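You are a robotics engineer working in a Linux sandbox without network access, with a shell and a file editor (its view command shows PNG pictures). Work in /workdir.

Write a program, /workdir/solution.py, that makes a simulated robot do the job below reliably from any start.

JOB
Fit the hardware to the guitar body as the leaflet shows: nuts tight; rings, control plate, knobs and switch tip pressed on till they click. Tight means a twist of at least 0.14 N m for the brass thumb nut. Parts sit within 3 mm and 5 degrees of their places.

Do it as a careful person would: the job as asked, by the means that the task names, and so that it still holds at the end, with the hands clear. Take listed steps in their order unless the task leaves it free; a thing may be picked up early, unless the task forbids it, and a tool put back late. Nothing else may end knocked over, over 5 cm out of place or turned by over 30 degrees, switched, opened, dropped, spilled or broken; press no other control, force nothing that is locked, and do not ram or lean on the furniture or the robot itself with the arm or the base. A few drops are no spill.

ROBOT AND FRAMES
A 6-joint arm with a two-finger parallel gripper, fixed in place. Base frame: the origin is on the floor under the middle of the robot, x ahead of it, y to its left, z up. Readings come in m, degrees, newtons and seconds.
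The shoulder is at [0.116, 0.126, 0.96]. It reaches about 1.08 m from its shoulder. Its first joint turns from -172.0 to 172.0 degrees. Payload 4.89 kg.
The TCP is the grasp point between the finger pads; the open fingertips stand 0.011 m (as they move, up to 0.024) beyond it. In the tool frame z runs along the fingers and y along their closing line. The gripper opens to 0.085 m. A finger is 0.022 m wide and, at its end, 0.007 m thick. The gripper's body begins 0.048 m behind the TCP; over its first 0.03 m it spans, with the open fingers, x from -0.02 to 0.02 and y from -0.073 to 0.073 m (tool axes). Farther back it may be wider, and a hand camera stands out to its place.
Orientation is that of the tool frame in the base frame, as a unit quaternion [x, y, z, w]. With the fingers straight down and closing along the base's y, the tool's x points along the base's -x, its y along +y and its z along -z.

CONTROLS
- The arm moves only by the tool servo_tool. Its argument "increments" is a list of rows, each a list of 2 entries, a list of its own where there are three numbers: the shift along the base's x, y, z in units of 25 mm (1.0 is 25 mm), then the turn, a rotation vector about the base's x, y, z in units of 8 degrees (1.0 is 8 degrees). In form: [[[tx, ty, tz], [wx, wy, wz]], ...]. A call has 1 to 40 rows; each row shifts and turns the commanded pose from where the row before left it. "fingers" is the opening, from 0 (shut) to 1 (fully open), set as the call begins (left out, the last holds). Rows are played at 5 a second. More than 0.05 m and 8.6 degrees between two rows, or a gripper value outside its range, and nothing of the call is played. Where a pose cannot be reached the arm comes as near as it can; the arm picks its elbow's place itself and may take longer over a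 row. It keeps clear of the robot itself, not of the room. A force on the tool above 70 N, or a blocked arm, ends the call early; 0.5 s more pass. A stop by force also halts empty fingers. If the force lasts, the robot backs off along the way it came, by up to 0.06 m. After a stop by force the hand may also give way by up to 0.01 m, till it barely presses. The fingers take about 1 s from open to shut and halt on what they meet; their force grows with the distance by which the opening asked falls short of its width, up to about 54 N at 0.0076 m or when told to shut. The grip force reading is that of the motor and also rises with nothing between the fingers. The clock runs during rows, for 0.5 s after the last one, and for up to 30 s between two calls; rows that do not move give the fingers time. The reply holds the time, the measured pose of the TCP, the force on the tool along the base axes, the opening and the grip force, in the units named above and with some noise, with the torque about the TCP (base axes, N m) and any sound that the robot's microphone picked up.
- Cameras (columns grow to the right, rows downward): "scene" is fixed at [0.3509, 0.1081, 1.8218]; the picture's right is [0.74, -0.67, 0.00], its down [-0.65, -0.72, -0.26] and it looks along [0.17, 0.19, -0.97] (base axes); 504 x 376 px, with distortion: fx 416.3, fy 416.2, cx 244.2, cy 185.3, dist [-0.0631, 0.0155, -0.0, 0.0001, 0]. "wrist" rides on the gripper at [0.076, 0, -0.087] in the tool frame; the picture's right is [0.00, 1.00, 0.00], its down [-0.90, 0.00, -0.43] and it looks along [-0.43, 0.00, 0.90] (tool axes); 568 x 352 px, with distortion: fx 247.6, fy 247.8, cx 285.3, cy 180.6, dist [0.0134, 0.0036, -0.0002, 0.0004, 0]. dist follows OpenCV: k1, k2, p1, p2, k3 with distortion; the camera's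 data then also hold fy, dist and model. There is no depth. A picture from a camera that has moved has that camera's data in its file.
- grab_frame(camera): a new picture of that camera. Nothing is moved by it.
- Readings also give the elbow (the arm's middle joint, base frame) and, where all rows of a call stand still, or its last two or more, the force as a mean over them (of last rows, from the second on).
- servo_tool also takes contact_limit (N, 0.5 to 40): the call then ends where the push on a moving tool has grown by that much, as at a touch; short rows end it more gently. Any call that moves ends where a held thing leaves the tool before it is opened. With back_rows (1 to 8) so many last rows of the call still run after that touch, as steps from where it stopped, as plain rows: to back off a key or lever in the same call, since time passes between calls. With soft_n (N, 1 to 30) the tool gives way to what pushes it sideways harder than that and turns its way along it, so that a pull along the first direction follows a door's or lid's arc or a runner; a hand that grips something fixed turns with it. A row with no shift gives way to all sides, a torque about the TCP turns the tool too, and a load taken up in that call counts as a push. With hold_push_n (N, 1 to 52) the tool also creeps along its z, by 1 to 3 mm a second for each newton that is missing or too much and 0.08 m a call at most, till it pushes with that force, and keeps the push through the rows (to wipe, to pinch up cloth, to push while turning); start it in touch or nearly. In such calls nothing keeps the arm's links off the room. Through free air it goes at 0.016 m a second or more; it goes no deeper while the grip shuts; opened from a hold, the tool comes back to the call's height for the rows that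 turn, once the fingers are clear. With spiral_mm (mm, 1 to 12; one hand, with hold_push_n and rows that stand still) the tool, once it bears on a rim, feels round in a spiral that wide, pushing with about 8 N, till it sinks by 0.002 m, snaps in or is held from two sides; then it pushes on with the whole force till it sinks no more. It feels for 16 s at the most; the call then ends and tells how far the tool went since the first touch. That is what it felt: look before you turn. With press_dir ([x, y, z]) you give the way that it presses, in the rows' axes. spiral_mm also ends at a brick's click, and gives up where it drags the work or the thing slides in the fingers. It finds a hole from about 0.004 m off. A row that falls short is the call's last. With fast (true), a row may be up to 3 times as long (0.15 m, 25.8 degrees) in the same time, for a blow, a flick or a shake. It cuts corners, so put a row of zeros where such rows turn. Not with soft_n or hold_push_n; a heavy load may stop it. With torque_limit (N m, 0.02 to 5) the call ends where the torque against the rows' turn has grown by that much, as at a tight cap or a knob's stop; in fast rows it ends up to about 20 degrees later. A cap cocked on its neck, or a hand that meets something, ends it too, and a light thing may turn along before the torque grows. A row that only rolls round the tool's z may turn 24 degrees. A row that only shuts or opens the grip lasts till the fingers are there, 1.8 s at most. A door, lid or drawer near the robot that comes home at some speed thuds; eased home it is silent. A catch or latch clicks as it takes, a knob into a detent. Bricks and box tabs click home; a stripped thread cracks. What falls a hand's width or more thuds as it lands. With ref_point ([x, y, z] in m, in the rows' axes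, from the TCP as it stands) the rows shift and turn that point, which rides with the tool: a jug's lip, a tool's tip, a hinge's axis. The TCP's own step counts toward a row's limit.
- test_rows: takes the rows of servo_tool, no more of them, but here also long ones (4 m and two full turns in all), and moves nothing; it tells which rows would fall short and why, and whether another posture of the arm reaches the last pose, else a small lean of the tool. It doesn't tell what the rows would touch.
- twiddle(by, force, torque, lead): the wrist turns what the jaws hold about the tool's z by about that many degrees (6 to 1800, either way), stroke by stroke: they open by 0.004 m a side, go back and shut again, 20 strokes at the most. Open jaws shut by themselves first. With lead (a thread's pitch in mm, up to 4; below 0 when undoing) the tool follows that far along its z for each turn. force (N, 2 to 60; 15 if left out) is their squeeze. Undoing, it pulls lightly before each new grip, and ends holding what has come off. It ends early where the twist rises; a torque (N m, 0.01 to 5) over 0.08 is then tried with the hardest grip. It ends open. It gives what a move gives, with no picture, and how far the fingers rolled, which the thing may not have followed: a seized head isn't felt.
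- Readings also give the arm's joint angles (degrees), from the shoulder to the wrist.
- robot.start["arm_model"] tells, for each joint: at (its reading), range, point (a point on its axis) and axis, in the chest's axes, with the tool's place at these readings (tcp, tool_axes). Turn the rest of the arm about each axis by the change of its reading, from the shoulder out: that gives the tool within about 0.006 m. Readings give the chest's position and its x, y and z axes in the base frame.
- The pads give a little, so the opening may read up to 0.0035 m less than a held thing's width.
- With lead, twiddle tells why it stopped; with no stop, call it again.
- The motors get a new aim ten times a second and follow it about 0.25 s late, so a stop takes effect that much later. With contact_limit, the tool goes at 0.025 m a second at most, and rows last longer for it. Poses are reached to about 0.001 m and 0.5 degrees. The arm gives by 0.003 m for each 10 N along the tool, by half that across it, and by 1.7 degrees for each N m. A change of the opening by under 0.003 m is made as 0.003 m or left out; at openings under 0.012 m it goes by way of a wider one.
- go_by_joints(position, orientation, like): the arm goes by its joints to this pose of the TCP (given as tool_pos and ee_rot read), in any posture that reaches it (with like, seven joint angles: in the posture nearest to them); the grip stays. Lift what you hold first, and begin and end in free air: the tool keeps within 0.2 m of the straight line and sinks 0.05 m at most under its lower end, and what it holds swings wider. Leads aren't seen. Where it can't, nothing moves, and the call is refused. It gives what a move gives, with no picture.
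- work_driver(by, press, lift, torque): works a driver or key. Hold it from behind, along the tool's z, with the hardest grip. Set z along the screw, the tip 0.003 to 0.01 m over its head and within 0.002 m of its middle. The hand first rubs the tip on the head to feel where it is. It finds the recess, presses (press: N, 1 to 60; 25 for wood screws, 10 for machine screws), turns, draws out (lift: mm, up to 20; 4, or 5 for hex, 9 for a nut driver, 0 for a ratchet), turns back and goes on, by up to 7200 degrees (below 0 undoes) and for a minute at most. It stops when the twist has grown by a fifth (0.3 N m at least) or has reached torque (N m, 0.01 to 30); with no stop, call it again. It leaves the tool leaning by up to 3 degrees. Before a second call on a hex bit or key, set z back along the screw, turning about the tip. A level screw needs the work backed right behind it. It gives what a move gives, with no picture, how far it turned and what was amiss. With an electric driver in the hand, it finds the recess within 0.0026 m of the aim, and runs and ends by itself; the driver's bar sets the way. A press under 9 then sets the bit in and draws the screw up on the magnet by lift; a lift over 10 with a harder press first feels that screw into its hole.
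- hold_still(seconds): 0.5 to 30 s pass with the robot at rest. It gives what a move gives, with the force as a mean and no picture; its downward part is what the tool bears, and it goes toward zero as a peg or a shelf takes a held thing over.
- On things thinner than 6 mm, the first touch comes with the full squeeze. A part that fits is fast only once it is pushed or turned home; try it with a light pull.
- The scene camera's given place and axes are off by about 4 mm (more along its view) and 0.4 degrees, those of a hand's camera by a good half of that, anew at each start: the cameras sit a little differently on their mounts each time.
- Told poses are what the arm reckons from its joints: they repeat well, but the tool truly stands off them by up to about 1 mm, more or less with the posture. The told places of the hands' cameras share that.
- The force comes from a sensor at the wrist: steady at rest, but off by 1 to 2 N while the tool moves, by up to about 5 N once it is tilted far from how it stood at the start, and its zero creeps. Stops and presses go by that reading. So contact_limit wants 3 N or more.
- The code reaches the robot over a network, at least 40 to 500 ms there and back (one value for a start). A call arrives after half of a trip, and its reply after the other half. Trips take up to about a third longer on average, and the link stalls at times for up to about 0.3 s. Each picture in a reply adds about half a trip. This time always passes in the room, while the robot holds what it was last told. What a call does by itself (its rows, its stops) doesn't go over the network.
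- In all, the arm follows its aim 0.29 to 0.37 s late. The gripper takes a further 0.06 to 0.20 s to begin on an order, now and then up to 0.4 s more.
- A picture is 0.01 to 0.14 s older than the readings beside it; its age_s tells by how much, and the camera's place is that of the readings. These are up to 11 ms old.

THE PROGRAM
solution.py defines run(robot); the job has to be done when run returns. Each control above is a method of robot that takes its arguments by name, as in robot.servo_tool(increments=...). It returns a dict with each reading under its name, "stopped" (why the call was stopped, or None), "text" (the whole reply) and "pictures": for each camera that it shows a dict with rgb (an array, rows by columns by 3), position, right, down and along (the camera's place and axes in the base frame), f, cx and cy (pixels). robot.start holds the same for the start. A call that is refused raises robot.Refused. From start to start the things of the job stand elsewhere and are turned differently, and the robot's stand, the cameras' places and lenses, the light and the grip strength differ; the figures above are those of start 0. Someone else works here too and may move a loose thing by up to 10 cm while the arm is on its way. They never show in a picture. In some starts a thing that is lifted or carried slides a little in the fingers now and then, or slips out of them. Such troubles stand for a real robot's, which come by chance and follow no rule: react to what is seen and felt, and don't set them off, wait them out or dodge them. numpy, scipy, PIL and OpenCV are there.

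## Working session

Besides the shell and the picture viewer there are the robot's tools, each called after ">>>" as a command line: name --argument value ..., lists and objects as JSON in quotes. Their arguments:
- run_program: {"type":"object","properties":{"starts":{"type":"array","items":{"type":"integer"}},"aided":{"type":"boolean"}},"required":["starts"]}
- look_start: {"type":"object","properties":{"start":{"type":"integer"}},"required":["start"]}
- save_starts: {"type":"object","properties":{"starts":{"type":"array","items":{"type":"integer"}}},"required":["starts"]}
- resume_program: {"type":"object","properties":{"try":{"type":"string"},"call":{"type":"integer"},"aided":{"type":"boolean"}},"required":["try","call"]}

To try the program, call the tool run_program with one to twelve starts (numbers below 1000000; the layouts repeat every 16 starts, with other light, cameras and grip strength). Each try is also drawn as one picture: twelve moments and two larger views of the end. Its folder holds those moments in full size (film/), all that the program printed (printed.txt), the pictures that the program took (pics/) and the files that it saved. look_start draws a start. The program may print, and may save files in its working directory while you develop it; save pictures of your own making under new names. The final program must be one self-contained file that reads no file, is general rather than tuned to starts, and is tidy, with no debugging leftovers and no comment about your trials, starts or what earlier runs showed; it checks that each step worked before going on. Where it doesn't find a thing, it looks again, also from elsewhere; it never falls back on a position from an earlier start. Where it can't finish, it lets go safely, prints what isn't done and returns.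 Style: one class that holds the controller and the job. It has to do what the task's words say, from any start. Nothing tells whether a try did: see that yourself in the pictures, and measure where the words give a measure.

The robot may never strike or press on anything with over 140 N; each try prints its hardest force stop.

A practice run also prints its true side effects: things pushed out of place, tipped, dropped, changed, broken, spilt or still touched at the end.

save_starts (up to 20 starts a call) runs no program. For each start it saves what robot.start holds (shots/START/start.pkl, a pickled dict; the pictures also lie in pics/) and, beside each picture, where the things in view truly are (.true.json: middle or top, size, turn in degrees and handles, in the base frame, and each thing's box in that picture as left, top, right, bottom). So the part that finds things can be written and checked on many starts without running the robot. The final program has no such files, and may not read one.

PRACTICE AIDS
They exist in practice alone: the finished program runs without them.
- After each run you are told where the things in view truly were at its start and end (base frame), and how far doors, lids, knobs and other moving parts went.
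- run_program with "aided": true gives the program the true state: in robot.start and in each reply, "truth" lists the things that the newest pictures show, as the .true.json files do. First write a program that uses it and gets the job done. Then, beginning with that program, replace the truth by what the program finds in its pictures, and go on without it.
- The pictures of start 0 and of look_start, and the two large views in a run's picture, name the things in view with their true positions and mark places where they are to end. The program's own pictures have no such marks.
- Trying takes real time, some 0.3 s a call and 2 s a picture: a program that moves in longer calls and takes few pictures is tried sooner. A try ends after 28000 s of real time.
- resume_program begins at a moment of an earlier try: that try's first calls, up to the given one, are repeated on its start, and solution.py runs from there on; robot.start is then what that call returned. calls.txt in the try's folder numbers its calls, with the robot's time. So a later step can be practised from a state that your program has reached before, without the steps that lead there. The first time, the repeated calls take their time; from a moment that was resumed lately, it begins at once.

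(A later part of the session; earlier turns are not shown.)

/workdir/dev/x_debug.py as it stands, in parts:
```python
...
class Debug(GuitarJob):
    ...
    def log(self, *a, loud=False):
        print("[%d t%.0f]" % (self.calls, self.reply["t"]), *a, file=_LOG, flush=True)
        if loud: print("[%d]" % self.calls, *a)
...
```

```bash
cd /workdir && cp solution.py dev/solution_017.py && cut -c1-200 runs/017_start0/log.txt | head -230
```

```text
[13 t26] calibrated [0.5486, 0.3362, 0.7798] -37.5 score 0.52 mount [0.1, -3.1, 1.3, 0.1, -0.3, 0.3]
[25 t43]    cand tailpiece ['0.33 [0.395, 0.626, 0.801] t89', '0.30 [0.382, 0.606, 0.755] t0']
[25 t43]    cand bridge ['0.81 [0.342, 0.653, 0.756] t0', '0.47 [0.352, 0.652, 0.756] t0']
[25 t43]    cand nut ['0.72 [0.423, 0.681, 0.746] t0', '0.64 [0.422, 0.531, 0.746] t0', '0.13 [0.416, 0.588, 0.755] t0']
[25 t43]    cand control plate ['0.78 [0.294, 0.528, 0.764] t0', '0.33 [0.273, 0.537, 0.764] t0']
[25 t43]    cand switch tip ['0.65 [0.242, 0.445, 0.746] t89', '0.19 [0.366, 0.649, 0.755] t90']
[25 t43]    cand knob ['0.80 [0.417, 0.588, 0.757] t0', '0.67 [0.304, 0.415, 0.757] t0', '0.18 [0.397, 0.686, 0.757] t0']
[25 t43]    cand walnut pickup ['0.58 [0.885, 0.127, 0.762] t0', '0.22 [0.675, 0.069, 0.761] t0']
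[25 t43]    cand maple pickup ['0.46 [0.675, 0.069, 0.761] t0', '0.21 [0.665, 0.057, 0.762] t0']
[25 t43]    cand ring ['0.79 [0.71, 0.12, 0.753] t0', '0.67 [0.785, 0.032, 0.753] t0', '0.18 [0.683, 0.086, 0.753] t0']
[25 t43] HUNT nut 0
[29 t81]    cand nut ['0.62 [0.42, 0.534, 0.755] t0', '0.58 [0.427, 0.53, 0.746] t0']
[29 t81] survey missing []
[29 t81] ==== fill walnut pickup
[33 t91]    close walnut pickup 0.70 [0.886, 0.128, 0.762] t0 2
[33 t91] pick walnut [0.886, 0.128, 0.762] t0 c15 w70+12 tilt 0/0 tip [0.0, 0.0, 13.5] 
[36 t101]    lower [392.9, 41.4, 34.4] -> [394.9, 39.9, 1.1] free F [-0.4, 0.4, -0.5]
[42 t109]    picked w70.0 edges [0.74, 0.72] moved [0.6, -0.2, -0.0] off [0.1, 0.0, -0.4, 0.0, -0.1, 0.0]
[42 t109] insert walnut pickup
[44 t115]    inhand [-0.1, -0.0, -0.1] [-0.2, -0.4, 0.2] [0.75, 0.75, 0.26, 0.28, 0.75, 0.61, 0.39, 0.36] w70.0
[44 t115]    guitar [-0.4, 0.3, 0.1, 0.0, -0.0, 0.0] [0.47]
[46 t116]    inhand [0.1, -0.0, -0.1] [-0.1, -0.1, 0.1] [0.72, 0.72, 0.25, 0.35, 0.71, 0.57, 0.37, 0.6] w70.0
[46 t116]    guitar [-0.0, 0.2, 0.0, 0.0, -0.0, -0.0] [0.46]
[49 t123]    lower [0.1, -0.1, 1.9, -0.2, 0.3] -> [0.1, -0.3, -11.9, -0.1, 0.3] touch F [0.1, -0.3, 1.3]
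[55 t133]    guitar [-0.3, -0.4, -0.0, -0.0, 0.0, 0.0] [0.43]
[55 t133] inspect walnut pickup True 0.61 [-0.3, 0.7, -10.9, -0.1, -0.1, 0.1]
[55 t133] done  cpu 5
[55 t133] ==== fill maple pickup
[59 t139]    close maple pickup 0.58 [0.675, 0.069, 0.762] t0 2
[59 t139] pick maple  [0.675, 0.069, 0.762] t0 c15 w70+12 tilt 0/0 tip [0.0, 0.0, 13.5] 
[62 t148]    lower [264.3, -135.2, 34.0] -> [262.5, -133.8, 1.8] free F [-0.0, 0.4, 1.0]
[65 t152]    picked w70.0 edges [0.71, 0.59] moved [0.2, -0.2, -0.0] off [-0.1, 0.0, -0.1, 0.0, -0.1, 0.0]
[65 t152] insert maple pickup
[67 t158]    inhand [-1.0, -0.1, -0.3] [-0.2, 0.1, 0.2] [0.72, 0.27, 0.27, 0.2, 0.7, 0.47, 0.33, 0.36] w70.0
[67 t158]    guitar [0.2, 1.0, 0.0, -0.0, -0.0, -0.0] [0.37]
[69 t160]    inhand [0.1, 0.0, -0.1] [-0.0, 0.1, 0.1] [0.75, 0.75, 0.27, 0.21, 0.75, 0.55, 0.35, 0.58] w70.0
[69 t160]    guitar [0.0, 0.1, 0.0, -0.0, -0.0, -0.0] [0.36]
[73 t167]    lower [-0.3, 0.2, 2.0, 0.1, 0.1] -> [0.2, -0.5, -11.5, -0.2, -0.1] touch F [0.0, -0.0, 1.9]
[79 t177]    guitar [-0.2, -0.8, 0.0, -0.0, -0.0, 0.1] [0.44]
[79 t177] inspect maple pickup True 0.61 [0.1, 0.7, -11.0, 0.0, -0.4, -0.2]
[79 t177] done  cpu 4
[79 t177] ==== fill ring
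[83 t183]    close ring 0.84 [0.71, 0.119, 0.753] t0 2
[83 t183] pick ring [0.71, 0.119, 0.753] t0 c13 w48+12 tilt 0/0 tip [0.0, 0.0, 1.3] 
[86 t195]    lower [260.7, -73.3, 26.9] -> [260.4, -74.3, -5.5] free F [-0.5, 0.4, 2.2]
[93 t204]    picked w48.0 edges [0.84, 0.8] moved [0.0, -0.2, 0.0] off [-0.3, 0.0, 0.1, 0.0, 0.0, 0.0]
[93 t204] insert ring
[95 t209]    inhand [0.3, -0.1, -0.3] [0.0, -0.3, 0.2] [0.77, 0.77, 0.77, 0.34, 0.77, 0.33, 0.4, 0.27] w48.0
[95 t209]    guitar [-0.0, -0.6, -0.1, -0.0, 0.0, 0.0] [0.49]
[97 t210]    inhand [0.1, 0.0, -0.1] [0.0, 0.1, 0.1] [0.82, 0.82, 0.43, 0.43, 0.4, 0.41, 0.4, 0.28] w48.0
[97 t210]    guitar [0.3, 0.1, -0.0, 0.0, 0.0, -0.0] [0.48]
[104 t221]    lower [0.2, 0.0, 15.3, -0.5, -0.6] -> [-0.3, 0.7, 1.9, -0.4, -0.4] touch F [-0.6, 0.4, 0.4]
[110 t231]    guitar [-0.3, -0.2, -0.0, -0.0, -0.0, -0.0] [0.42]
[110 t231] inspect ring True 0.91 [0.7, -0.2, 2.3, -0.4, -0.0, 0.1]
[118 t243]    lower [-9.0, 0.2, 38.0] -> [-8.9, 0.5, 33.3] touch F [-0.3, 0.1, 0.9]
[119 t246]    reply None {'heard': 'snap'} tcp [-9.1, 1.1, 32.2] w40.5 F [-4.2, 0.1, 21.9]
[119 t246]    push {'hold_push_n': 25} [-9.1, 1.1, 32.2] F [-3.9, -0.6, 21.7]
[122 t249]    reply stopped in row 3: the held thing left the tool; the commanded pose is now the measured one {} tcp [-9.1, 0.1, 32.1] w42.5 F [0.4, 1.2, 2.5]
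[123 t251] done snap cpu 5
[123 t251] ==== fill ring
[127 t258]    close ring 0.93 [0.785, 0.032, 0.753] t0 2
[127 t258] pick ring [0.785, 0.032, 0.753] t0 c13 w48+12 tilt 0/0 tip [0.0, 0.0, 1.3] 
[130 t267]    lower [373.1, -96.7, 27.2] -> [373.3, -96.3, -5.8] free F [0.7, -0.1, 0.3]
[136 t275]    picked w48.0 edges [0.83, 0.84] moved [-0.3, 0.0, 0.0] off [-0.3, 0.0, -0.4, 0.0, -0.3, 0.0]
[136 t275] insert ring
[138 t280]    inhand [-0.3, -0.1, -0.0] [0.0, -0.4, 0.5] [0.77, 0.77, 0.42, 0.42, 0.4, 0.41, 0.39, 0.28] w48.0
[138 t280]    guitar [0.6, 0.3, -0.1, -0.0, -0.0, 0.1] [0.46]
[140 t281]    inhand [-0.0, 0.0, 0.0] [0.1, 0.0, 0.1] [0.8, 0.8, 0.39, 0.39, 0.43, 0.42, 0.43, 0.29] w48.0
[140 t281]    guitar [0.3, 0.0, -0.0, -0.0, -0.0, 0.0] [0.46]
[147 t292]    lower [0.4, 0.4, 14.8, -0.2, -0.1] -> [-0.2, 0.4, 2.0, -0.2, -0.1] touch F [-1.0, 0.8, 0.1]
[153 t302]    guitar [-0.4, 0.1, 0.0, -0.0, -0.0, -0.1] [0.44]
[153 t302] inspect ring True 0.88 [0.9, -0.2, 2.2, -0.3, -0.0, 0.2]
[161 t314]    lower [64.5, 0.7, 38.1] -> [64.5, 0.6, 33.5] touch F [0.1, 0.3, 1.1]
[162 t317]    reply None {'heard': 'snap'} tcp [64.8, 0.5, 32.1] w40.5 F [-5.6, -1.6, 21.7]
[162 t317]    push {'hold_push_n': 25} [64.8, 0.5, 32.1] F [-5.4, -1.7, 21.5]
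[166 t321]    reply stopped in row 3: the held thing left the tool; the commanded pose is now the measured one {} tcp [64.7, 0.5, 32.6] w39.3 F [-0.3, 0.1, 0.7]
[167 t323] done snap cpu 5
[167 t323] ==== fill tailpiece
[173 t338]    close tailpiece 0.75 [0.383, 0.605, 0.755] t0 3
[177 t349]    close tailpiece 0.66 [0.383, 0.604, 0.755] t0 2
[177 t349] pick tailpi [0.383, 0.604, 0.755] t0 c10 w18+12 tilt 0/0 tip [0.0, 0.0, 1.5] 
[180 t360]    lower [-296.0, 111.6, 30.1] -> [-295.4, 112.0, -2.4] free F [-0.5, 1.0, 0.3]
[184 t366]    picked w18.0 edges [0.6, 0.66] moved [0.6, -0.0, 0.0] off [-0.4, 0.0, -0.0, 0.0, -0.1, 0.0]
[184 t366] insert tailpiece
[186 t370]    inhand [-0.5, -0.0, -0.0] [-0.0, -0.5, 0.4] [0.77, 0.75, 0.61, 0.32, 0.4, 0.41, 0.33, 0.32] w18.0
[186 t370]    guitar [0.4, -1.7, 0.0, 0.0, 0.0, -0.2] [0.49]
[188 t372]    inhand [-0.1, -0.0, 0.0] [-0.0, -0.1, 0.1] [0.73, 0.73, 0.73, 0.36, 0.47, 0.37, 0.32, 0.34] w18.0
[188 t372]    guitar [-0.2, 0.2, 0.0, -0.0, 0.0, 0.1] [0.46]
[192 t382]    lower [0.0, -0.3, 26.9, -0.1, -0.0] -> [-0.1, 0.4, 1.9, 0.1, -0.5] free F [0.5, 2.2, 4.1]
[200 t395]    guitar [-0.1, 0.3, 0.0, -0.0, 0.0, -0.0] [0.45]
[200 t395] inspect tailpiece True 0.54 [0.7, -1.1, 2.1, -0.0, 0.2, -0.2]
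[200 t395] done  cpu 10
[200 t395] ==== fill bridge
[204 t401]    close bridge 0.68 [0.341, 0.653, 0.756] t0 2
[204 t401] pick bridge [0.341, 0.653, 0.756] t0 c10 w14+12 tilt 0/0 tip [0.0, 0.0, 1.5] 
[207 t413]    lower [-359.0, 126.3, 29.7] -> [-358.4, 125.2, -3.2] free F [-0.5, 0.0, 1.5]
[214 t422]    picked w14.0 edges [0.77, 0.71] moved [0.3, -0.4, 0.0] off [-0.4, 0.0, 0.3, 0.0, 0.0, 0.0]
[214 t422] insert bridge
[216 t427]    inhand [0.6, -0.0, -0.0] [-0.0, -0.3, 0.4] [0.72, 0.71, 0.58, 0.39, 0.55, 0.45, 0.4, 0.37] w14.0
[216 t427]    guitar [0.2, 0.4, 0.1, -0.0, -0.0, 0.2] [0.46]
[218 t429]    inhand [0.0, -0.0, -0.1] [0.0, 0.0, 0.1] [0.72, 0.71, 0.66, 0.46, 0.46, 0.45, 0.41, 0.38] w14.0
[218 t429]    guitar [0.1, -0.1, 0.0, 0.0, -0.0, 0.0] [0.49]
[225 t440]    lower [0.1, -0.9, 19.7, 0.0, 0.5] -> [-0.5, 0.3, 4.4, 0.0, -0.3] touch F [0.3, 0.1, 1.7]
[231 t451]    guitar [0.5, -0.1, 0.0, -0.0, 0.0, -0.3] [0.39]
[231 t451] inspect bridge True 0.63 [0.0, -0.6, 4.3, -0.1, -0.0, 0.1]
[231 t451] done  cpu 6
[231 t451] ==== fill nut
[235 t457]    close nut 0.71 [0.42, 0.535, 0.755] t0 2
[235 t457] pick nut [0.42, 0.535, 0.755] t0 c6 w19+12 tilt 0/0 tip [0.0, 0.0, 3.5] 
[238 t464]    lower [-224.2, 78.9, 31.5] -> [-224.9, 79.2, -0.6] free F [-0.1, -0.3, 0.9]
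[241 t468]    picked w20.0 edges [0.72, 0.7] moved [-0.1, 0.1, -0.0] off [-0.2, 0.0, 0.3, 0.0, -0.1, 0.0]
[241 t468] insert nut
[243 t471]    inhand [-0.5, 0.0, -0.0] [0.0, 0.5, -0.0] [0.68, 0.68, 0.23, 0.23, 0.68, 0.7, 0.41, 0.46] w20.0
[243 t471]    guitar [-0.6, -0.2, -0.0, -0.0, 0.0, 0.3] [0.43]
[245 t473]    inhand [-0.0, 0.0, 0.0] [-0.0, 0.3, 0.0] [0.69, 0.7, 0.3, 0.29, 0.68, 0.69, 0.43, 0.46] w20.0
[245 t473]    guitar [0.2, 0.4, 0.0, 0.0, 0.0, 0.0] [0.45]
[252 t482]    lower [0.1, 0.1, 26.9, 0.1, -0.1] -> [-0.2, 0.0, 19.6, 0.1, 0.0] touch F [-1.7, -0.4, 0.1]
[258 t493]    guitar [0.6, -1.0, -0.0, 0.0, -0.0, -0.2] [0.36]
[258 t493] inspect nut True 0.60 [-0.0, -0.2, 19.9, -0.6, 0.6, 0.0]
[262 t501]    lower [-110.1, -41.4, 60.9] -> [-110.3, -41.7, 46.9] free F [-0.2, -0.1, -0.0]
[268 t572]    reply None {'fingers rolled': 1100.0, 'strokes': 7} tcp [-111.1, -41.0, 45.0] w29.5 F [-0.8, 0.1, 0.0]
[269 t636]    reply None {'fingers rolled': 900.0, 'strokes': 6} tcp [-111.0, -41.3, 43.3] w29.5 F [-0.9, -0.2, 0.5]
[270 t671]    reply the twist at the wrist rose to the torque asked for {'fingers rolled': 181.0, 'strokes': 4} tcp [-111.2, -41.0, 43.4] w30.5 F [-0.5, 0.3, 0.3]
[276 t681]    guitar [0.1, -0.2, -0.0, -0.0, -0.0, -0.1] [0.36]
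[276 t681] inspect nut True 0.62 [-0.1, -0.1, 13.6, -0.7, 0.3, 0.0]
[276 t681] done  cpu 2
[276 t681] ==== fill nut
[280 t687]    close nut 0.65 [0.422, 0.681, 0.746] t0 2
[280 t687] pick nut [0.422, 0.681, 0.746] t0 c6 w19+12 tilt 0/0 tip [0.0, 0.0, 3.5] 
[283 t694]    lower [-312.8, 196.9, 23.3] -> [-313.6, 197.4, -10.5] free F [-0.3, -0.8, 0.2]
[289 t702]    picked w19.5 edges [0.72, 0.66] moved [-0.0, 0.1, -0.0] off [0.2, 0.0, -0.2, 0.0, -0.0, 0.0]
[289 t702] insert nut
[291 t706]    inhand [-1.1, -0.1, -0.1] [-0.0, 0.5, 0.0] [0.72, 0.69, 0.26, 0.26, 0.72, 0.73, 0.39, 0.37] w19.5
[291 t706]    guitar [-1.0, 0.5, -0.0, 0.0, -0.0, 0.2] [0.37]
[293 t707]    inhand [0.0, -0.0, 0.0] [-0.0, 0.4, 0.0] [0.72, 0.72, 0.27, 0.27, 0.72, 0.73, 0.4, 0.38] w19.5
[293 t707]    guitar [-0.3, -0.2, 0.0, 0.0, 0.0, 0.1] [0.38]
[300 t717]    lower [-0.2, 0.2, 27.0, -0.2, 0.2] -> [-0.6, -0.5, 19.9, -0.1, 0.2] touch F [-1.4, 0.2, 1.0]
[306 t727]    guitar [0.2, 0.3, 0.0, 0.0, 0.0, -0.1] [0.3]
[306 t727] inspect nut True 0.60 [-0.3, -0.9, 20.0, 0.2, 1.2, 0.0]
[314 t740]    lower [-110.6, 40.7, 61.4] -> [-110.1, 39.8, 46.8] free F [-0.3, -0.0, 0.3]
[320 t810]    reply None {'fingers rolled': 1100.0, 'strokes': 7} tcp [-111.0, 40.0, 44.0] w29.5 F [0.1, -0.3, 0.1]
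[321 t873]    reply None {'fingers rolled': 900.0, 'strokes': 6} tcp [-110.8, 40.8, 41.7] w28.5 F [-0.9, -0.2, 0.4]
[322 t900]    reply the twist at the wrist rose to the torque asked for {'fingers rolled': 141.0, 'strokes': 3} tcp [-110.9, 40.3, 41.7] w28.5 F [-0.4, -0.5, 0.4]
[328 t912]    guitar [0.0, -0.1, 0.0, -0.0, 0.0, -0.1] [0.31]
[328 t912] inspect nut True 0.57 [-0.1, -0.5, 13.9, 0.5, -0.5, -0.0]
[328 t912] done  cpu 2
[328 t912] ==== fill control plate
[332 t918]    close control plate 0.73 [0.293, 0.528, 0.764] t0 2
[332 t918] pick contro [0.293, 0.528, 0.764] t0 c10 w30+12 tilt 0/0 tip [0.0, 0.0, 9.5] 
[335 t930]    lower [-319.5, -1.7, 37.9] -> [-318.9, -3.8, 4.4] free F [-0.0, 0.3, 0.1]
[338 t935]    picked w30.0 edges [0.79, 0.73] moved [-0.3, 0.3, 0.0] off [0.2, 0.0, -0.6, -0.0, 0.2, -0.0]
[338 t935] insert control plate
[340 t939]    inhand [0.0, -0.3, -0.0] [0.0, -0.5, -0.1] [0.69, 0.69, 0.54, 0.44, 0.55, 0.53, 0.32, 0.16] w30.0
[340 t939]    guitar [1.4, 0.4, 0.0, 0.0, -0.0, 0.2] [0.33]
[342 t941]    inhand [0.1, -0.0, 0.0] [0.0, -0.1, 0.0] [0.7, 0.7, 0.71, 0.43, 0.65, 0.53, 0.34, 0.22] w30.0
[342 t941]    guitar [-0.3, 0.0, 0.0, 0.0, -0.0, -0.0] [0.32]
[349 t952]    lower [-0.5, 0.3, 2.0, 0.1, -0.0] -> [0.5, 0.2, -9.7, -0.0, -0.2] touch F [-0.2, -0.7, 0.6]
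[355 t962]    guitar [0.8, -0.3, 0.0, -0.0, 0.0, 0.2] [0.39]
[355 t962] inspect control plate True 0.56 [-1.1, -0.9, -9.5, 0.6, 0.4, -0.7]
[363 t977]    lower [-67.1, -94.7, 49.7] -> [-67.4, -94.2, 28.3] touch F [-0.6, 0.5, 0.9]
[364 t980]    reply None {'heard': 'snap'} tcp [-66.8, -93.9, 26.5] w14.7 F [-4.5, -1.9, 21.8]
[364 t980]    push {'hold_push_n': 25} [-66.8, -93.9, 26.5] F [-4.5, -1.4, 21.3]
[368 t984]    reply stopped in row 3: the held thing left the tool; the commanded pose is now the measured one {} tcp [-67.3, -94.9, 44.4] w16.5 F [-0.5, -0.4, 0.8]
[369 t986] done snap cpu 7
[369 t986] ==== fill switch tip
[375 t998]    close switch tip 0.71 [0.242, 0.445, 0.746] t90 3
[375 t998] pick switch [0.242, 0.445, 0.746] t90 c15 w12+6 tilt 0/0 tip [-3.0, 0.0, 3.7] 
[378 t1012]    lower [-313.2, -102.6, 22.8] -> [-316.1, -103.8, -10.0] free F [-0.4, 0.5, 0.3]
[384 t1020]    picked w11.2 edges [0.66, 0.67] moved [-0.0, 0.4, 0.2] off [0.1, 0.0, 0.3, 0.0, -0.1, 0.0]
[384 t1020] set_down [-317.2, -60.8, -25.0] [1.0, 0.0, 0.0]
[386 t1027]    inhand [-1.2, -0.1, -0.9] [-0.0, 6.7, -0.0] [0.51, 0.09, 0.1, 0.14, 0.51, 0.63, 0.1, 0.52] w11.2
[388 t1030]    lower [-287.5, 36.1, -18.9, 74.6, -65.8] -> [-287.8, 35.3, -23.3, 74.6, -65.8] touch F [0.7, 0.2, -0.1]
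[390 t1034] staged snap cpu 5
[390 t1034] ==== fill switch tip
[396 t1047]    close switch tip 0.74 [0.256, 0.471, 0.755] t90 3
[396 t1047] pick switch [0.256, 0.471, 0.755] t90 c60 w12+12 tilt 15/75 tip [-2.1, 0.0, 13.3] 
[399 t1055]    lower [-314.1, -78.9, 31.5] -> [-315.8, -78.5, -0.9] free F [0.3, -0.6, -0.2]
[406 t1064]    picked w11.5 edges [0.64, 0.61] moved [-0.0, 0.2, -0.2] off [0.0, 0.0, 0.1, 0.0, -0.3, 0.0]
[406 t1064] set_down [-316.0, -58.0, -31.0] [0.0, 0.0, 1.0]
[408 t1070]    inhand [-0.3, -0.0, -0.5] [0.0, 0.1, 0.0] [0.53, 0.56, 0.56, 0.19, 0.45, 0.28, 0.31, 0.28] w11.5
[410 t1073]    lower [-287.7, 38.4, -26.3, 0.4, 0.1] -> [-286.4, 38.4, -29.9, -0.1, 0.0] touch F [-0.1, -0.8, 0.9]
[412 t1076] staged snap cpu 3
[412 t1076] ==== fill switch tip
[416 t1083]    close switch tip 0.66 [0.263, 0.48, 0.758] t0 2
[416 t1083] pick switch [0.263, 0.48, 0.758] t0 c6 w12+12 tilt 0/0 tip [0.0, 0.0, 1.9] 
[419 t1090]    lower [-317.3, -58.4, 30.8] -> [-315.9, -57.1, -2.3] free F [0.7, 1.7, 1.3]
[426 t1099]    picked w12.5 edges [0.57, 0.58] moved [0.1, 0.3, -0.0] off [-0.7, 0.0, -0.8, 0.0, -0.3, 0.0]
[426 t1099] insert switch tip
[428 t1104]    inhand [-1.3, -0.1, -0.1] [-0.0, -0.2, -0.0] [0.48, 0.42, 0.13, 0.11, 0.38, 0.38, 0.34, 0.29] w12.5
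[428 t1104]    guitar [-1.0, 0.2, 0.0, -0.0, 0.0, 0.3] [0.36]
[430 t1105]    inhand [-0.0, -0.0, 0.0] [0.0, -0.1, 0.0] [0.47, 0.47, 0.13, 0.15, 0.4, 0.39, 0.32, 0.3] w12.5
[430 t1105]    guitar [0.2, -0.0, -0.0, -0.0, -0.0, -0.0] [0.39]
[437 t1116]    lower [-0.5, 0.7, 20.7, -0.2, -0.2] -> [-0.8, 0.9, 10.2, -0.2, -0.2] free F [-0.1, -0.3, 3.8]
[444 t1128]    guitar [-0.1, 0.3, -0.0, -0.0, -0.0, -0.2] [0.43]
[444 t1128] inspect switch tip True 0.61 [0.3, 0.1, 10.2, 0.1, -0.3, 0.0]
[452 t1140]    lower [-30.5, -96.2, 57.5] -> [-30.3, -96.0, 52.9] touch F [-0.1, -0.1, 0.2]
[453 t1143]    reply None {'heard': 'snap'} tcp [-30.4, -96.2, 47.3] w0.0 F [-4.6, -1.5, 20.0]
[453 t1143]    push {'hold_push_n': 25} [-30.4, -96.2, 47.3] F [-4.6, -1.4, 19.5]
[457 t1148] done snap cpu 3
[457 t1148] ==== fill knob
[461 t1155]    close knob 0.72 [0.304, 0.416, 0.757] t0 2
[461 t1155] pick knob [0.304, 0.416, 0.757] t0 c7 w18+12 tilt 0/0 tip [0.0, 0.0, 1.5] 
[464 t1162]    lower [-243.3, -84.4, 30.0] -> [-244.0, -83.5, -2.5] free F [-0.7, -0.3, 0.3]
[468 t1167]    picked w17.5 edges [0.69, 0.72] moved [-0.1, 0.2, -0.0] off [-0.2, 0.0, 0.3, 0.0, 0.1, 0.0]
[468 t1167] insert knob
[470 t1171]    inhand [-1.1, 0.0, -0.1] [0.0, 0.5, -0.0] [0.62, 0.62, 0.15, 0.09, 0.31, 0.64, 0.33, 0.4] w17.5
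[470 t1171]    guitar [-0.5, -1.1, 0.0, -0.0, 0.0, 0.0] [0.34]
[472 t1172]    inhand [-0.0, -0.1, -0.0] [0.0, 0.3, -0.0] [0.64, 0.64, 0.11, 0.13, 0.62, 0.64, 0.3, 0.39] w17.5
[472 t1172]    guitar [0.1, 0.3, 0.0, -0.0, 0.0, 0.2] [0.32]
[479 t1183]    lower [0.1, 1.6, 18.9, 0.1, 0.3] -> [-0.2, 1.5, 5.6, 0.1, 0.3] free F [0.1, -0.0, 0.9]
[485 t1194]    guitar [0.0, 0.2, -0.0, -0.0, -0.0, -0.0] [0.39]
[485 t1194] inspect knob True 0.79 [0.4, -0.1, 6.0, -0.1, 0.4, -0.0]
[493 t1206]    lower [-101.2, -95.1, 49.7] -> [-101.4, -95.2, 46.2] free F [0.2, 0.5, 3.8]
[494 t1209]    reply None {'heard': 'snap'} tcp [-101.2, -94.8, 44.7] w0.0 F [-4.1, -1.3, 22.4]
[494 t1209]    push {'hold_push_n': 25} [-101.2, -94.8, 44.7] F [-4.0, -1.5, 21.7]
[499 t1215] done snap cpu 2
[499 t1215] ==== fill knob
[503 t1223]    close knob 0.79 [0.419, 0.588, 0.757] t0 2
[503 t1223] pick knob [0.419, 0.588, 0.757] t0 c7 w18+12 tilt 0/0 tip [0.0, 0.0, 1.5] 
[506 t1229]    lower [-256.9, 124.5, 29.5] -> [-256.7, 125.0, -3.1] free F [0.1, -0.4, -0.4]
[513 t1238]    picked w18.7 edges [0.75, 0.75] moved [-0.3, -0.0, -0.0] off [0.2, 0.0, 0.5, 0.0, -0.2, 0.0]
[513 t1238] insert knob
[515 t1243]    inhand [-0.6, 0.2, -0.1] [0.0, 0.4, -0.0] [0.65, 0.66, 0.14, 0.14, 0.39, 0.64, 0.38, 0.44] w18.7
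[515 t1243]    guitar [0.3, -0.2, -0.0, -0.0, -0.0, -0.1] [0.33]
[517 t1244]    inhand [0.0, -0.0, -0.0] [0.0, 0.3, -0.0] [0.63, 0.63, 0.17, 0.13, 0.62, 0.62, 0.34, 0.4] w18.7
[517 t1244]    guitar [0.0, -0.2, -0.0, -0.0, -0.0, 0.1] [0.35]
[524 t1253]    lower [0.6, 0.7, 18.2, 0.4, -0.3] -> [-0.3, 1.3, 15.1, 0.4, -0.3] touch F [0.7, 0.3, -0.8]
[525 t1261]    reply stopped in row 5: it sank and bears again, or is held from two sides; the commanded pose is now the measured o {'the tool went since the first touch': [-0.0002, 0.0025, 0.0001]} t
[525 t1261]    push {'hold_push_n': 12, 'spiral_mm': 2, 'press_dir': [0, 0, -1]} [-1.7, 2.9, 5.4, -0.3, -0.3] F [-0.4, 1.3, 5.9]
[532 t1274]    guitar [0.3, 0.7, 0.0, -0.0, 0.0, -0.2] [0.4]
```

View /workdir/runs/017_start0/film.png

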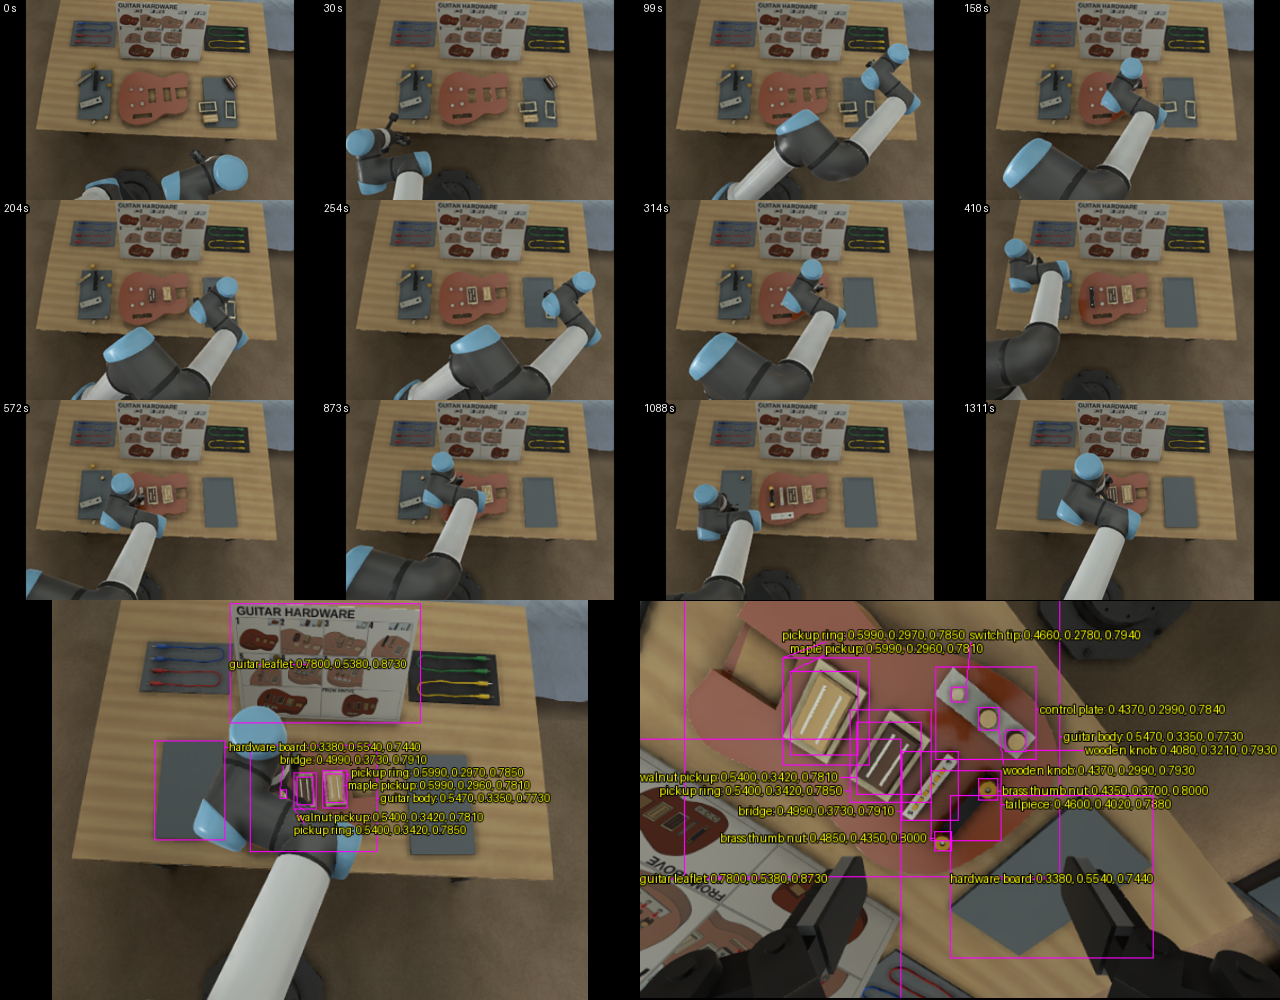

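```bash
cd /workdir && cat > dev/brief.sh <<'E'
#!/bin/bash
# unusual lines of a run's log
for r in "$@"; do echo "--- $r"; grep -E "TROUBLE|HUNT|set_down|spiral|False|shallow|slipped|Error|end t|thud|crack|force" runs/$r/log.txt | grep -v "the tool went" | cut -c1-190; 
grep -E "   close " runs/$r/log.txt | awk '{for(i=1;i<=NF;i++) if ($i ~ /^-?[0-9]\.[0-9][0-9]$/ && $i<0.45) {print; break}}' | cut -c1-120; done
E
chmod +x dev/brief.sh; dev/brief.sh 017_start0 017_start1; sed -n '/fill bridge/,/fill nut/p' runs/017_start1/log.txt | cut -c1-200 | head -50; ls -la --time-style=full-iso runs/017_start0/log.txt runs/017_start1/log.txt runs/016_start1/log.txt
```

```text
--- 017_start0
[25 t43] HUNT nut 0
[384 t1020] set_down [-317.2, -60.8, -25.0] [1.0, 0.0, 0.0]
[406 t1064] set_down [-316.0, -58.0, -31.0] [0.0, 0.0, 1.0]
[525 t1261]    push {'hold_push_n': 12, 'spiral_mm': 2, 'press_dir': [0, 0, -1]} [-1.7, 2.9, 5.4, -0.3, -0.3] F [-0.4, 1.3, 5.9]
[552 t1311] end t1311 cpu 94
--- 017_start1
[353 t1020]    push {'hold_push_n': 12, 'spiral_mm': 2, 'press_dir': [0, 0, -1]} [2.2, 1.8, -10.0, 0.1, 0.3] F [0.4, -0.2, 7.3]
[394 t1104] set_down [-384.0, -74.0, -31.0] [0.0, 0.0, 1.0]
[470 t1244]    push {'hold_push_n': 12, 'spiral_mm': 2, 'press_dir': [0, 0, -1]} [-0.8, 0.5, 4.7, 0.1, 0.1] F [-2.1, 0.2, 7.5]
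[536 t1371] end t1371 cpu 94
[197 t415] ==== fill bridge
[201 t423]    close bridge 0.55 [0.371, 0.828, 0.753] t9 2
[201 t423] pick bridge [0.371, 0.828, 0.753] t9 c14 w14+12 tilt 1/10 tip [0.0, 8.3, 0.2] 
[204 t438]    lower [-399.4, 58.9, 25.7] -> [-397.5, 59.7, -7.4] free F [0.1, -0.7, 0.5]
[210 t446]    picked w14.0 edges [0.74, 0.65] moved [-0.6, -0.5, -0.1] off [-0.4, 0.0, 0.1, 0.0, 0.1, 0.0]
[210 t446] insert bridge
[212 t452]    inhand [-0.3, 1.0, -0.2] [-0.0, -0.6, 0.1] [0.66, 0.66, 0.45, 0.43, 0.48, 0.45, 0.35, 0.41] w14.0
[212 t452]    guitar [0.4, 0.5, 0.1, -0.0, -0.0, 0.1] [0.42]
[214 t454]    inhand [0.0, 0.1, -0.0] [-0.0, -0.1, 0.1] [0.69, 0.69, 0.56, 0.44, 0.53, 0.55, 0.39, 0.42] w14.0
[214 t454]    guitar [-0.4, 0.1, -0.0, -0.0, -0.0, -0.0] [0.43]
[220 t466]    lower [0.3, 0.3, 19.9, -0.3, -0.3] -> [-0.2, 0.5, 4.1, -0.3, -0.3] touch F [0.0, 0.1, 0.2]
[226 t477]    guitar [0.7, -0.6, 0.0, -0.0, 0.0, -0.3] [0.42]
[226 t477] inspect bridge True 0.61 [-0.1, 0.4, 4.3, -0.1, -0.6, 0.2]
[226 t477] done  cpu 8
[226 t477] ==== fill nut
-rw-r--r-- 1 agent agent  1834 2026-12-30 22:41:17.033606460 +0000 runs/016_start1/log.txt
-rw-r--r-- 1 agent agent 19372 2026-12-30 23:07:05.041974074 +0000 runs/017_start0/log.txt
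-rw-r--r-- 1 agent agent 18832 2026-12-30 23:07:43.093975893 +0000 runs/017_start1/log.txt
```

>>> run_program --starts '[3,5,9,11]'

```text
start 3: the program ran to its end; ended at 1297 s after 514 calls; force stops 0; side effects: none; picture: runs/018_start3/film.png
truly, at the start (base frame, m): guitar body middle [0.665, 0.501, 0.773], turned -45.0 degrees; maple pickup middle [0.866, 0.345, 0.762], turned 62.0 degrees; walnut pickup middle [0.94, 0.204, 0.762], turned -116.0 degrees; bridge middle [0.394, 0.792, 0.756], turned -39.0 degrees; tailpiece middle [0.45, 0.748, 0.755], turned -45.0 degrees; pickup ring middle [0.784, 0.238, 0.753], turned 150.0 degrees; pickup ring middle [0.85, 0.17, 0.753], turned 53.0 degrees; brass thumb nut middle [0.494, 0.641, 0.746], turned 115.0 degrees; brass thumb nut middle [0.542, 0.831, 0.746], turned -46.0 degrees; control plate middle [0.399, 0.645, 0.764], turned -57.0 degrees; wooden knob middle [0.499, 0.73, 0.757], turned -167.0 degrees; wooden knob middle [0.385, 0.542, 0.748], turned -99.0 degrees; switch tip middle [0.328, 0.601, 0.755], turned 117.0 degrees; hardware board middle [0.402, 0.699, 0.744], turned -45.0 degrees
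truly, at the end (base frame, m): guitar body middle [0.665, 0.502, 0.773], turned -45.0 degrees; maple pickup middle [0.712, 0.457, 0.781], turned -45.0 degrees; walnut pickup middle [0.66, 0.509, 0.781], turned -45.0 degrees; bridge middle [0.622, 0.546, 0.791], turned -45.0 degrees; tailpiece middle [0.588, 0.58, 0.788], turned -45.0 degrees; pickup ring middle [0.659, 0.509, 0.785], turned -45.0 degrees; pickup ring middle [0.712, 0.457, 0.785], turned 135.0 degrees; brass thumb nut middle [0.559, 0.551, 0.8], turned 91.0 degrees; brass thumb nut middle [0.617, 0.609, 0.8], turned 23.0 degrees; control plate middle [0.552, 0.481, 0.784], turned -45.0 degrees; wooden knob middle [0.552, 0.481, 0.793], turned 173.0 degrees; wooden knob middle [0.526, 0.506, 0.793], turned 172.0 degrees; switch tip middle [0.577, 0.455, 0.794], turned -172.0 degrees; guitar leaflet middle [0.851, 0.686, 0.873], turned -43.0 degrees; hardware board middle [0.402, 0.699, 0.744], turned -45.0 degrees
All the hardware is fitted.
[514] end t1297 cpu 80

start 5: the program ran to its end; ended at 1704 s after 618 calls; force stops 2, the hardest at 92 N; side effects: none; picture: runs/018_start5/film.png
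truly, at the start (base frame, m): guitar body middle [0.579, 0.488, 0.773], turned -45.0 degrees; maple pickup middle [0.847, 0.317, 0.762], turned -18.0 degrees; walnut pickup middle [0.895, 0.236, 0.76], turned -110.0 degrees; bridge middle [0.301, 0.774, 0.747], turned 137.0 degrees; tailpiece middle [0.395, 0.741, 0.755], turned -45.0 degrees; pickup ring middle [0.701, 0.247, 0.753], turned -167.0 degrees; pickup ring middle [0.774, 0.187, 0.753], turned -45.0 degrees; brass thumb nut middle [0.414, 0.612, 0.746], turned 163.0 degrees; brass thumb nut middle [0.524, 0.741, 0.746], turned 161.0 degrees; control plate middle [0.329, 0.675, 0.764], turned -45.0 degrees; wooden knob middle [0.241, 0.601, 0.749], turned 122.0 degrees; wooden knob middle [0.221, 0.643, 0.757], turned -120.0 degrees; switch tip middle [0.237, 0.716, 0.746], turned 120.0 degrees; hardware board middle [0.346, 0.693, 0.744], turned -45.0 degrees
truly, at the end (base frame, m): guitar body middle [0.578, 0.487, 0.773], turned -45.0 degrees; maple pickup middle [0.625, 0.443, 0.781], turned -45.0 degrees; walnut pickup middle [0.572, 0.496, 0.781], turned -45.0 degrees; bridge middle [0.535, 0.532, 0.791], turned 135.0 degrees; tailpiece middle [0.5, 0.565, 0.788], turned -45.0 degrees; pickup ring middle [0.572, 0.495, 0.785], turned -45.0 degrees; pickup ring middle [0.625, 0.443, 0.785], turned 136.0 degrees; brass thumb nut middle [0.472, 0.536, 0.8], turned 46.0 degrees; brass thumb nut middle [0.529, 0.594, 0.8], turned 148.0 degrees; control plate middle [0.465, 0.466, 0.784], turned -45.0 degrees; wooden knob middle [0.241, 0.601, 0.749], turned 122.0 degrees; wooden knob middle [0.231, 0.634, 0.757], turned -119.0 degrees; switch tip middle [0.239, 0.695, 0.746], turned 150.0 degrees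; hardware board middle [0.361, 0.683, 0.744], turned -45.0 degrees; red plug middle [0.449, 0.995, 0.751], turned 45.0 degrees; red patch lead middle [0.538, 0.935, 0.748]
Trouble: the fingers did not close on the bridge
Trouble: the fingers did not close on the bridge
Trouble: the fingers did not close on the bridge
Trouble: the fingers did not close on the bridge
Trouble: the bridge has slipped out of the fingers
[278] HUNT bridge 0
Trouble: the bridge has slipped out of the fingers
[309] HUNT bridge 0
Trouble: no way to grasp the switch tip
Trouble: no way to grasp the switch tip
Trouble: no way to grasp the switch tip
Trouble: no way to grasp the switch tip
Trouble: no way to grasp the switch tip
Trouble: no way to grasp the switch tip
Trouble: no way to grasp the switch tip
Trouble: no way to grasp the switch tip
Trouble: no way to grasp the switch tip
Trouble: no way to grasp the switch tip
Trouble: no way to grasp the switch tip
Trouble: no way to grasp the switch tip
Trouble: no way to grasp the switch tip
Not done: switch tip, knob, knob
[618] end t1704 cpu 248

start 9: the program ran to its end; ended at 1449 s after 586 calls; force stops 0; side effects: none; picture: runs/018_start9/film.png
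truly, at the start (base frame, m): guitar body middle [0.615, 0.523, 0.773], turned -45.0 degrees; maple pickup middle [0.828, 0.391, 0.762], turned -42.0 degrees; walnut pickup middle [0.981, 0.32, 0.753], turned 156.0 degrees; bridge middle [0.392, 0.838, 0.756], turned -127.0 degrees; tailpiece middle [0.43, 0.776, 0.755], turned -45.0 degrees; pickup ring middle [0.741, 0.295, 0.753], turned -42.0 degrees; pickup ring middle [0.801, 0.241, 0.753], turned -42.0 degrees; brass thumb nut middle [0.476, 0.675, 0.746], turned 46.0 degrees; brass thumb nut middle [0.535, 0.771, 0.748], turned -20.0 degrees; control plate middle [0.364, 0.711, 0.764], turned -45.0 degrees; wooden knob middle [0.284, 0.764, 0.748], turned 93.0 degrees; wooden knob middle [0.364, 0.576, 0.748], turned 107.0 degrees; switch tip middle [0.342, 0.791, 0.755], turned 144.0 degrees; pickup board middle [0.808, 0.309, 0.744], turned -42.0 degrees
truly, at the end (base frame, m): guitar body middle [0.616, 0.522, 0.773], turned -45.0 degrees; maple pickup middle [0.662, 0.477, 0.781], turned -45.0 degrees; walnut pickup middle [0.61, 0.529, 0.781], turned -45.0 degrees; bridge middle [0.573, 0.566, 0.791], turned 135.0 degrees; tailpiece middle [0.54, 0.6, 0.788], turned -45.0 degrees; pickup ring middle [0.61, 0.53, 0.785], turned 135.0 degrees; pickup ring middle [0.662, 0.477, 0.785], turned 135.0 degrees; brass thumb nut middle [0.51, 0.571, 0.8], turned -27.0 degrees; brass thumb nut middle [0.568, 0.629, 0.8], turned 104.0 degrees; control plate middle [0.502, 0.501, 0.784], turned -45.0 degrees; wooden knob middle [0.502, 0.501, 0.793], turned 53.0 degrees; wooden knob middle [0.477, 0.527, 0.793], turned 22.0 degrees; switch tip middle [0.528, 0.476, 0.794], turned 96.0 degrees; hardware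 board middle [0.382, 0.728, 0.744], turned -45.0 degrees; guitar leaflet middle [0.824, 0.728, 0.873], turned -48.0 degrees; pickup board middle [0.808, 0.309, 0.744], turned -42.0 degrees
[31] HUNT walnut pickup 0
[538] HUNT knob 0
All the hardware is fitted.
[586] end t1449 cpu 135

start 11: the program ran to its end; ended at 1674 s after 682 calls; force stops 0; side effects: none; picture: runs/018_start11/film.png
truly, at the start (base frame, m): guitar body middle [0.685, 0.452, 0.773], turned -45.0 degrees; maple pickup middle [0.935, 0.3, 0.762], turned 110.0 degrees; walnut pickup middle [1.002, 0.206, 0.76], turned -67.0 degrees; bridge middle [0.472, 0.74, 0.756], turned -45.0 degrees; tailpiece middle [0.539, 0.6, 0.746], turned 143.0 degrees; pickup ring middle [0.835, 0.206, 0.753], turned -38.0 degrees; pickup ring middle [0.901, 0.148, 0.753], turned -66.0 degrees; brass thumb nut middle [0.502, 0.632, 0.755], turned 0.0 degrees; brass thumb nut middle [0.509, 0.837, 0.746], turned -4.0 degrees; control plate middle [0.435, 0.64, 0.764], turned -45.0 degrees; wooden knob middle [0.393, 0.544, 0.757], turned -121.0 degrees; wooden knob middle [0.406, 0.742, 0.748], turned -158.0 degrees; switch tip middle [0.558, 0.683, 0.755], turned -19.0 degrees
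truly, at the end (base frame, m): guitar body middle [0.685, 0.452, 0.773], turned -44.0 degrees; maple pickup middle [0.732, 0.409, 0.781], turned 135.0 degrees; walnut pickup middle [0.679, 0.46, 0.781], turned 135.0 degrees; bridge middle [0.642, 0.497, 0.791], turned -44.0 degrees; tailpiece middle [0.608, 0.53, 0.788], turned 136.0 degrees; pickup ring middle [0.679, 0.46, 0.785], turned 136.0 degrees; pickup ring middle [0.732, 0.408, 0.785], turned -45.0 degrees; brass thumb nut middle [0.579, 0.501, 0.8], turned -100.0 degrees; brass thumb nut middle [0.636, 0.559, 0.8], turned 77.0 degrees; control plate middle [0.572, 0.431, 0.784], turned -44.0 degrees; wooden knob middle [0.546, 0.456, 0.793], turned -135.0 degrees; wooden knob middle [0.572, 0.431, 0.793], turned -82.0 degrees; switch tip middle [0.598, 0.405, 0.794], turned -128.0 degrees; hardware board middle [0.453, 0.658, 0.744], turned -45.0 degrees; guitar leaflet middle [0.888, 0.656, 0.873], turned -44.0 degrees
Trouble: the maple pickup has slipped out of the fingers
[71] HUNT maple pickup 0
Trouble: the fingers did not close on the control plate
Trouble: the fingers did not close on the control plate
Trouble: the fingers did not close on the control plate
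Trouble: the fingers did not close on the control plate
Trouble: the fingers did not close on the control plate
Trouble: the fingers did not close on the control plate
Trouble: the fingers did not close on the control plate
Trouble: the fingers did not close on the control plate
Trouble: the fingers did not close on the control plate
Trouble: the fingers did not close on the control plate
All the hardware is fitted.
[682] end t1674 cpu 168
```

```bash
cd /workdir; sed -n '/fill bridge/,/fill nut/p' runs/018_start5/log.txt | cut -c1-210 | head -110
```

```text
[206 t435] ==== fill bridge
[210 t443]    close bridge 0.69 [0.3, 0.774, 0.747] t0 2
[210 t443] pick bridge [0.3, 0.774, 0.747] t0 c51 w14+12 tilt 16/0 tip [0.0, 7.3, 6.5] 
[213 t457]    lower [-405.9, 10.4, 24.1] -> [-405.2, 11.2, -7.4] free F [-0.6, 0.6, 0.3]
[217 t463]    picked w10.0 edges [0.71, 0.73] moved [0.1, -0.0, -0.0] off 
[217 t463] TROUBLE the fingers did not close on the bridge
[219 t468] ==== fill bridge
[223 t474]    close bridge 0.72 [0.3, 0.774, 0.747] t0 2
[223 t474] pick bridge [0.3, 0.774, 0.747] t0 c59 w14+12 tilt 16/0 tip [0.0, 21.9, 6.5] 
[226 t488]    lower [-405.7, 24.9, 24.6] -> [-405.7, 25.2, -8.3] free F [-0.4, 0.0, -0.2]
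[231 t495]    picked w10.0 edges [0.7, 0.73] moved [0.2, -0.0, -0.0] off 
[231 t495] TROUBLE the fingers did not close on the bridge
[233 t500] ==== fill bridge
[237 t506]    close bridge 0.71 [0.3, 0.772, 0.747] t0 2
[237 t506] pick bridge [0.3, 0.772, 0.747] t0 c54 w14+12 tilt 17/5 tip [0.0, -7.2, 6.8] 
[240 t520]    lower [-404.3, -3.0, 24.2] -> [-404.3, -2.8, -6.6] free F [-0.9, -0.0, 3.4]
[246 t527]    reply stopped in row 3: the force on the tool passed its limit at 92 N (the readings are from after the stop); the c {} tcp [-404.4, -1.8, -2.6] w0.0 F [0.2, -0.1, 2.4]
[246 t527]    picked w0.0 edges [0.73, 0.74] moved [0.0, 0.3, 0.0] off 
[246 t527] TROUBLE the fingers did not close on the bridge
[248 t531] ==== fill bridge
[252 t538]    close bridge 0.66 [0.299, 0.779, 0.747] t0 2
[252 t538] pick bridge [0.299, 0.779, 0.747] t0 c59 w14+12 tilt 16/0 tip [0.0, -21.9, 6.5] 
[255 t552]    lower [-408.7, -16.0, 25.1] -> [-408.5, -16.0, -7.6] free F [0.3, 0.6, 0.4]
[260 t559]    picked w10.0 edges [0.7, 0.69] moved [0.1, -0.1, -0.0] off 
[260 t559] TROUBLE the fingers did not close on the bridge
[262 t564] ==== fill bridge
[266 t571]    close bridge 0.71 [0.302, 0.776, 0.747] t0 2
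[266 t571] pick bridge [0.302, 0.776, 0.747] t0 c75 w14+12 tilt 17/5 tip [0.0, 7.2, 6.8] 
[269 t585]    lower [-406.2, 11.0, 25.0] -> [-406.2, 11.6, -7.7] free F [0.0, 1.0, 0.3]
[276 t594]    reply stopped in row 3: the held thing left the tool; the commanded pose is now the measured one {} tcp [-406.9, 10.6, 4.8] w0.0 F [0.3, 0.6, -1.0]
[276 t594]    picked w0.0 edges [0.7, 0.7] moved [0.2, 0.1, -0.0] off [0.5, 0.0, -0.4, 0.0, 0.2, -0.0]
[276 t594] TROUBLE the bridge has slipped out of the fingers
[278 t598] ==== fill bridge
[278 t598] HUNT bridge 0
[282 t606]    cand bridge ['0.67 [0.309, 0.771, 0.747] t0', '0.33 [0.316, 0.779, 0.747] t0']
[286 t616]    close bridge 0.61 [0.309, 0.772, 0.747] t0 2
[286 t616] pick bridge [0.309, 0.772, 0.747] t0 c63 w14+12 tilt 9/5 tip [0.0, 29.0, 8.8] 
[289 t630]    lower [-396.7, 34.0, 27.1] -> [-396.1, 35.2, -5.2] free F [0.1, 0.8, 0.6]
[296 t640]    picked w14.0 edges [0.71, 0.74] moved [-0.0, 0.2, -0.0] off [-0.5, 0.0, 0.6, -0.0, -0.1, -0.0]
[296 t640] insert bridge
[298 t646]    inhand [-0.2, -0.4, -0.1] [-0.0, -0.3, 0.1] [0.66, 0.67, 0.58, 0.56, 0.67, 0.5, 0.53, 0.32] w14.0
[298 t646]    guitar [-0.0, 0.5, 0.0, -0.0, 0.0, 0.1] [0.49]
[300 t647]    inhand [0.0, -0.1, -0.1] [-0.0, -0.1, 0.2] [0.64, 0.64, 0.59, 0.53, 0.68, 0.5, 0.51, 0.34] w14.0
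[300 t647]    guitar [0.1, -0.0, -0.0, -0.0, 0.0, 0.0] [0.54]
[306 t658]    lower [-0.2, -0.0, 19.7, 0.2, 0.0] -> [0.8, 0.3, 8.6, 0.3, -0.3] touch F [0.7, -0.2, 0.4]
[307 t659]    reply stopped in row 5: the force on the tool passed its limit at 70 N (the readings are from after the stop); the c {'the tool went since the first touch': [-0.0006, 0.0007, 0.0006]} tcp [-63.0, 
[307 t659] TROUBLE the bridge has slipped out of the fingers
[309 t663] ==== fill bridge
[309 t663] HUNT bridge 0
[313 t672]    cand bridge ['0.63 [0.536, 0.532, 0.791] t0', '0.43 [0.542, 0.539, 0.792] t14']
[317 t683]    close bridge 0.57 [0.535, 0.532, 0.791] t0 2
[317 t683] pick bridge [0.535, 0.532, 0.791] t0 c10 w14+12 tilt 1/0 tip [0.0, 0.0, 1.5] 
[320 t695]    lower [-62.4, 0.4, 65.2] -> [-61.9, -0.2, 32.6] free F [0.0, 0.4, 0.5]
[327 t704]    picked w14.0 edges [0.78, 0.74] moved [-0.1, -0.0, -0.0] off [-0.2, -0.0, -0.2, 0.0, -0.1, 0.0]
[327 t704] insert bridge
[329 t707]    inhand [-0.4, -0.5, -0.0] [-0.0, 0.0, 0.1] [0.71, 0.7, 0.41, 0.5, 0.44, 0.5, 0.44, 0.43] w14.0
[329 t707]    guitar [-0.5, -0.9, 0.0, -0.0, -0.0, 0.2] [0.5]
[331 t709]    inhand [0.0, -0.0, -0.0] [0.0, -0.0, 0.0] [0.71, 0.7, 0.55, 0.49, 0.44, 0.51, 0.43, 0.41] w14.0
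[331 t709]    guitar [0.2, 0.2, 0.0, 0.0, -0.0, -0.1] [0.51]
[337 t720]    lower [-0.3, -0.0, 20.2, -0.2, 0.2] -> [0.1, -0.2, 4.5, -0.2, 0.2] touch F [-0.2, -0.8, 1.9]
[343 t731]    guitar [-0.2, -0.2, -0.0, -0.0, -0.0, 0.0] [0.52]
[343 t731] inspect bridge True 0.71 [-0.4, -0.0, 3.9, 0.1, -0.4, 0.0]
[343 t731] done  cpu 9
[343 t731] ==== fill nut
```

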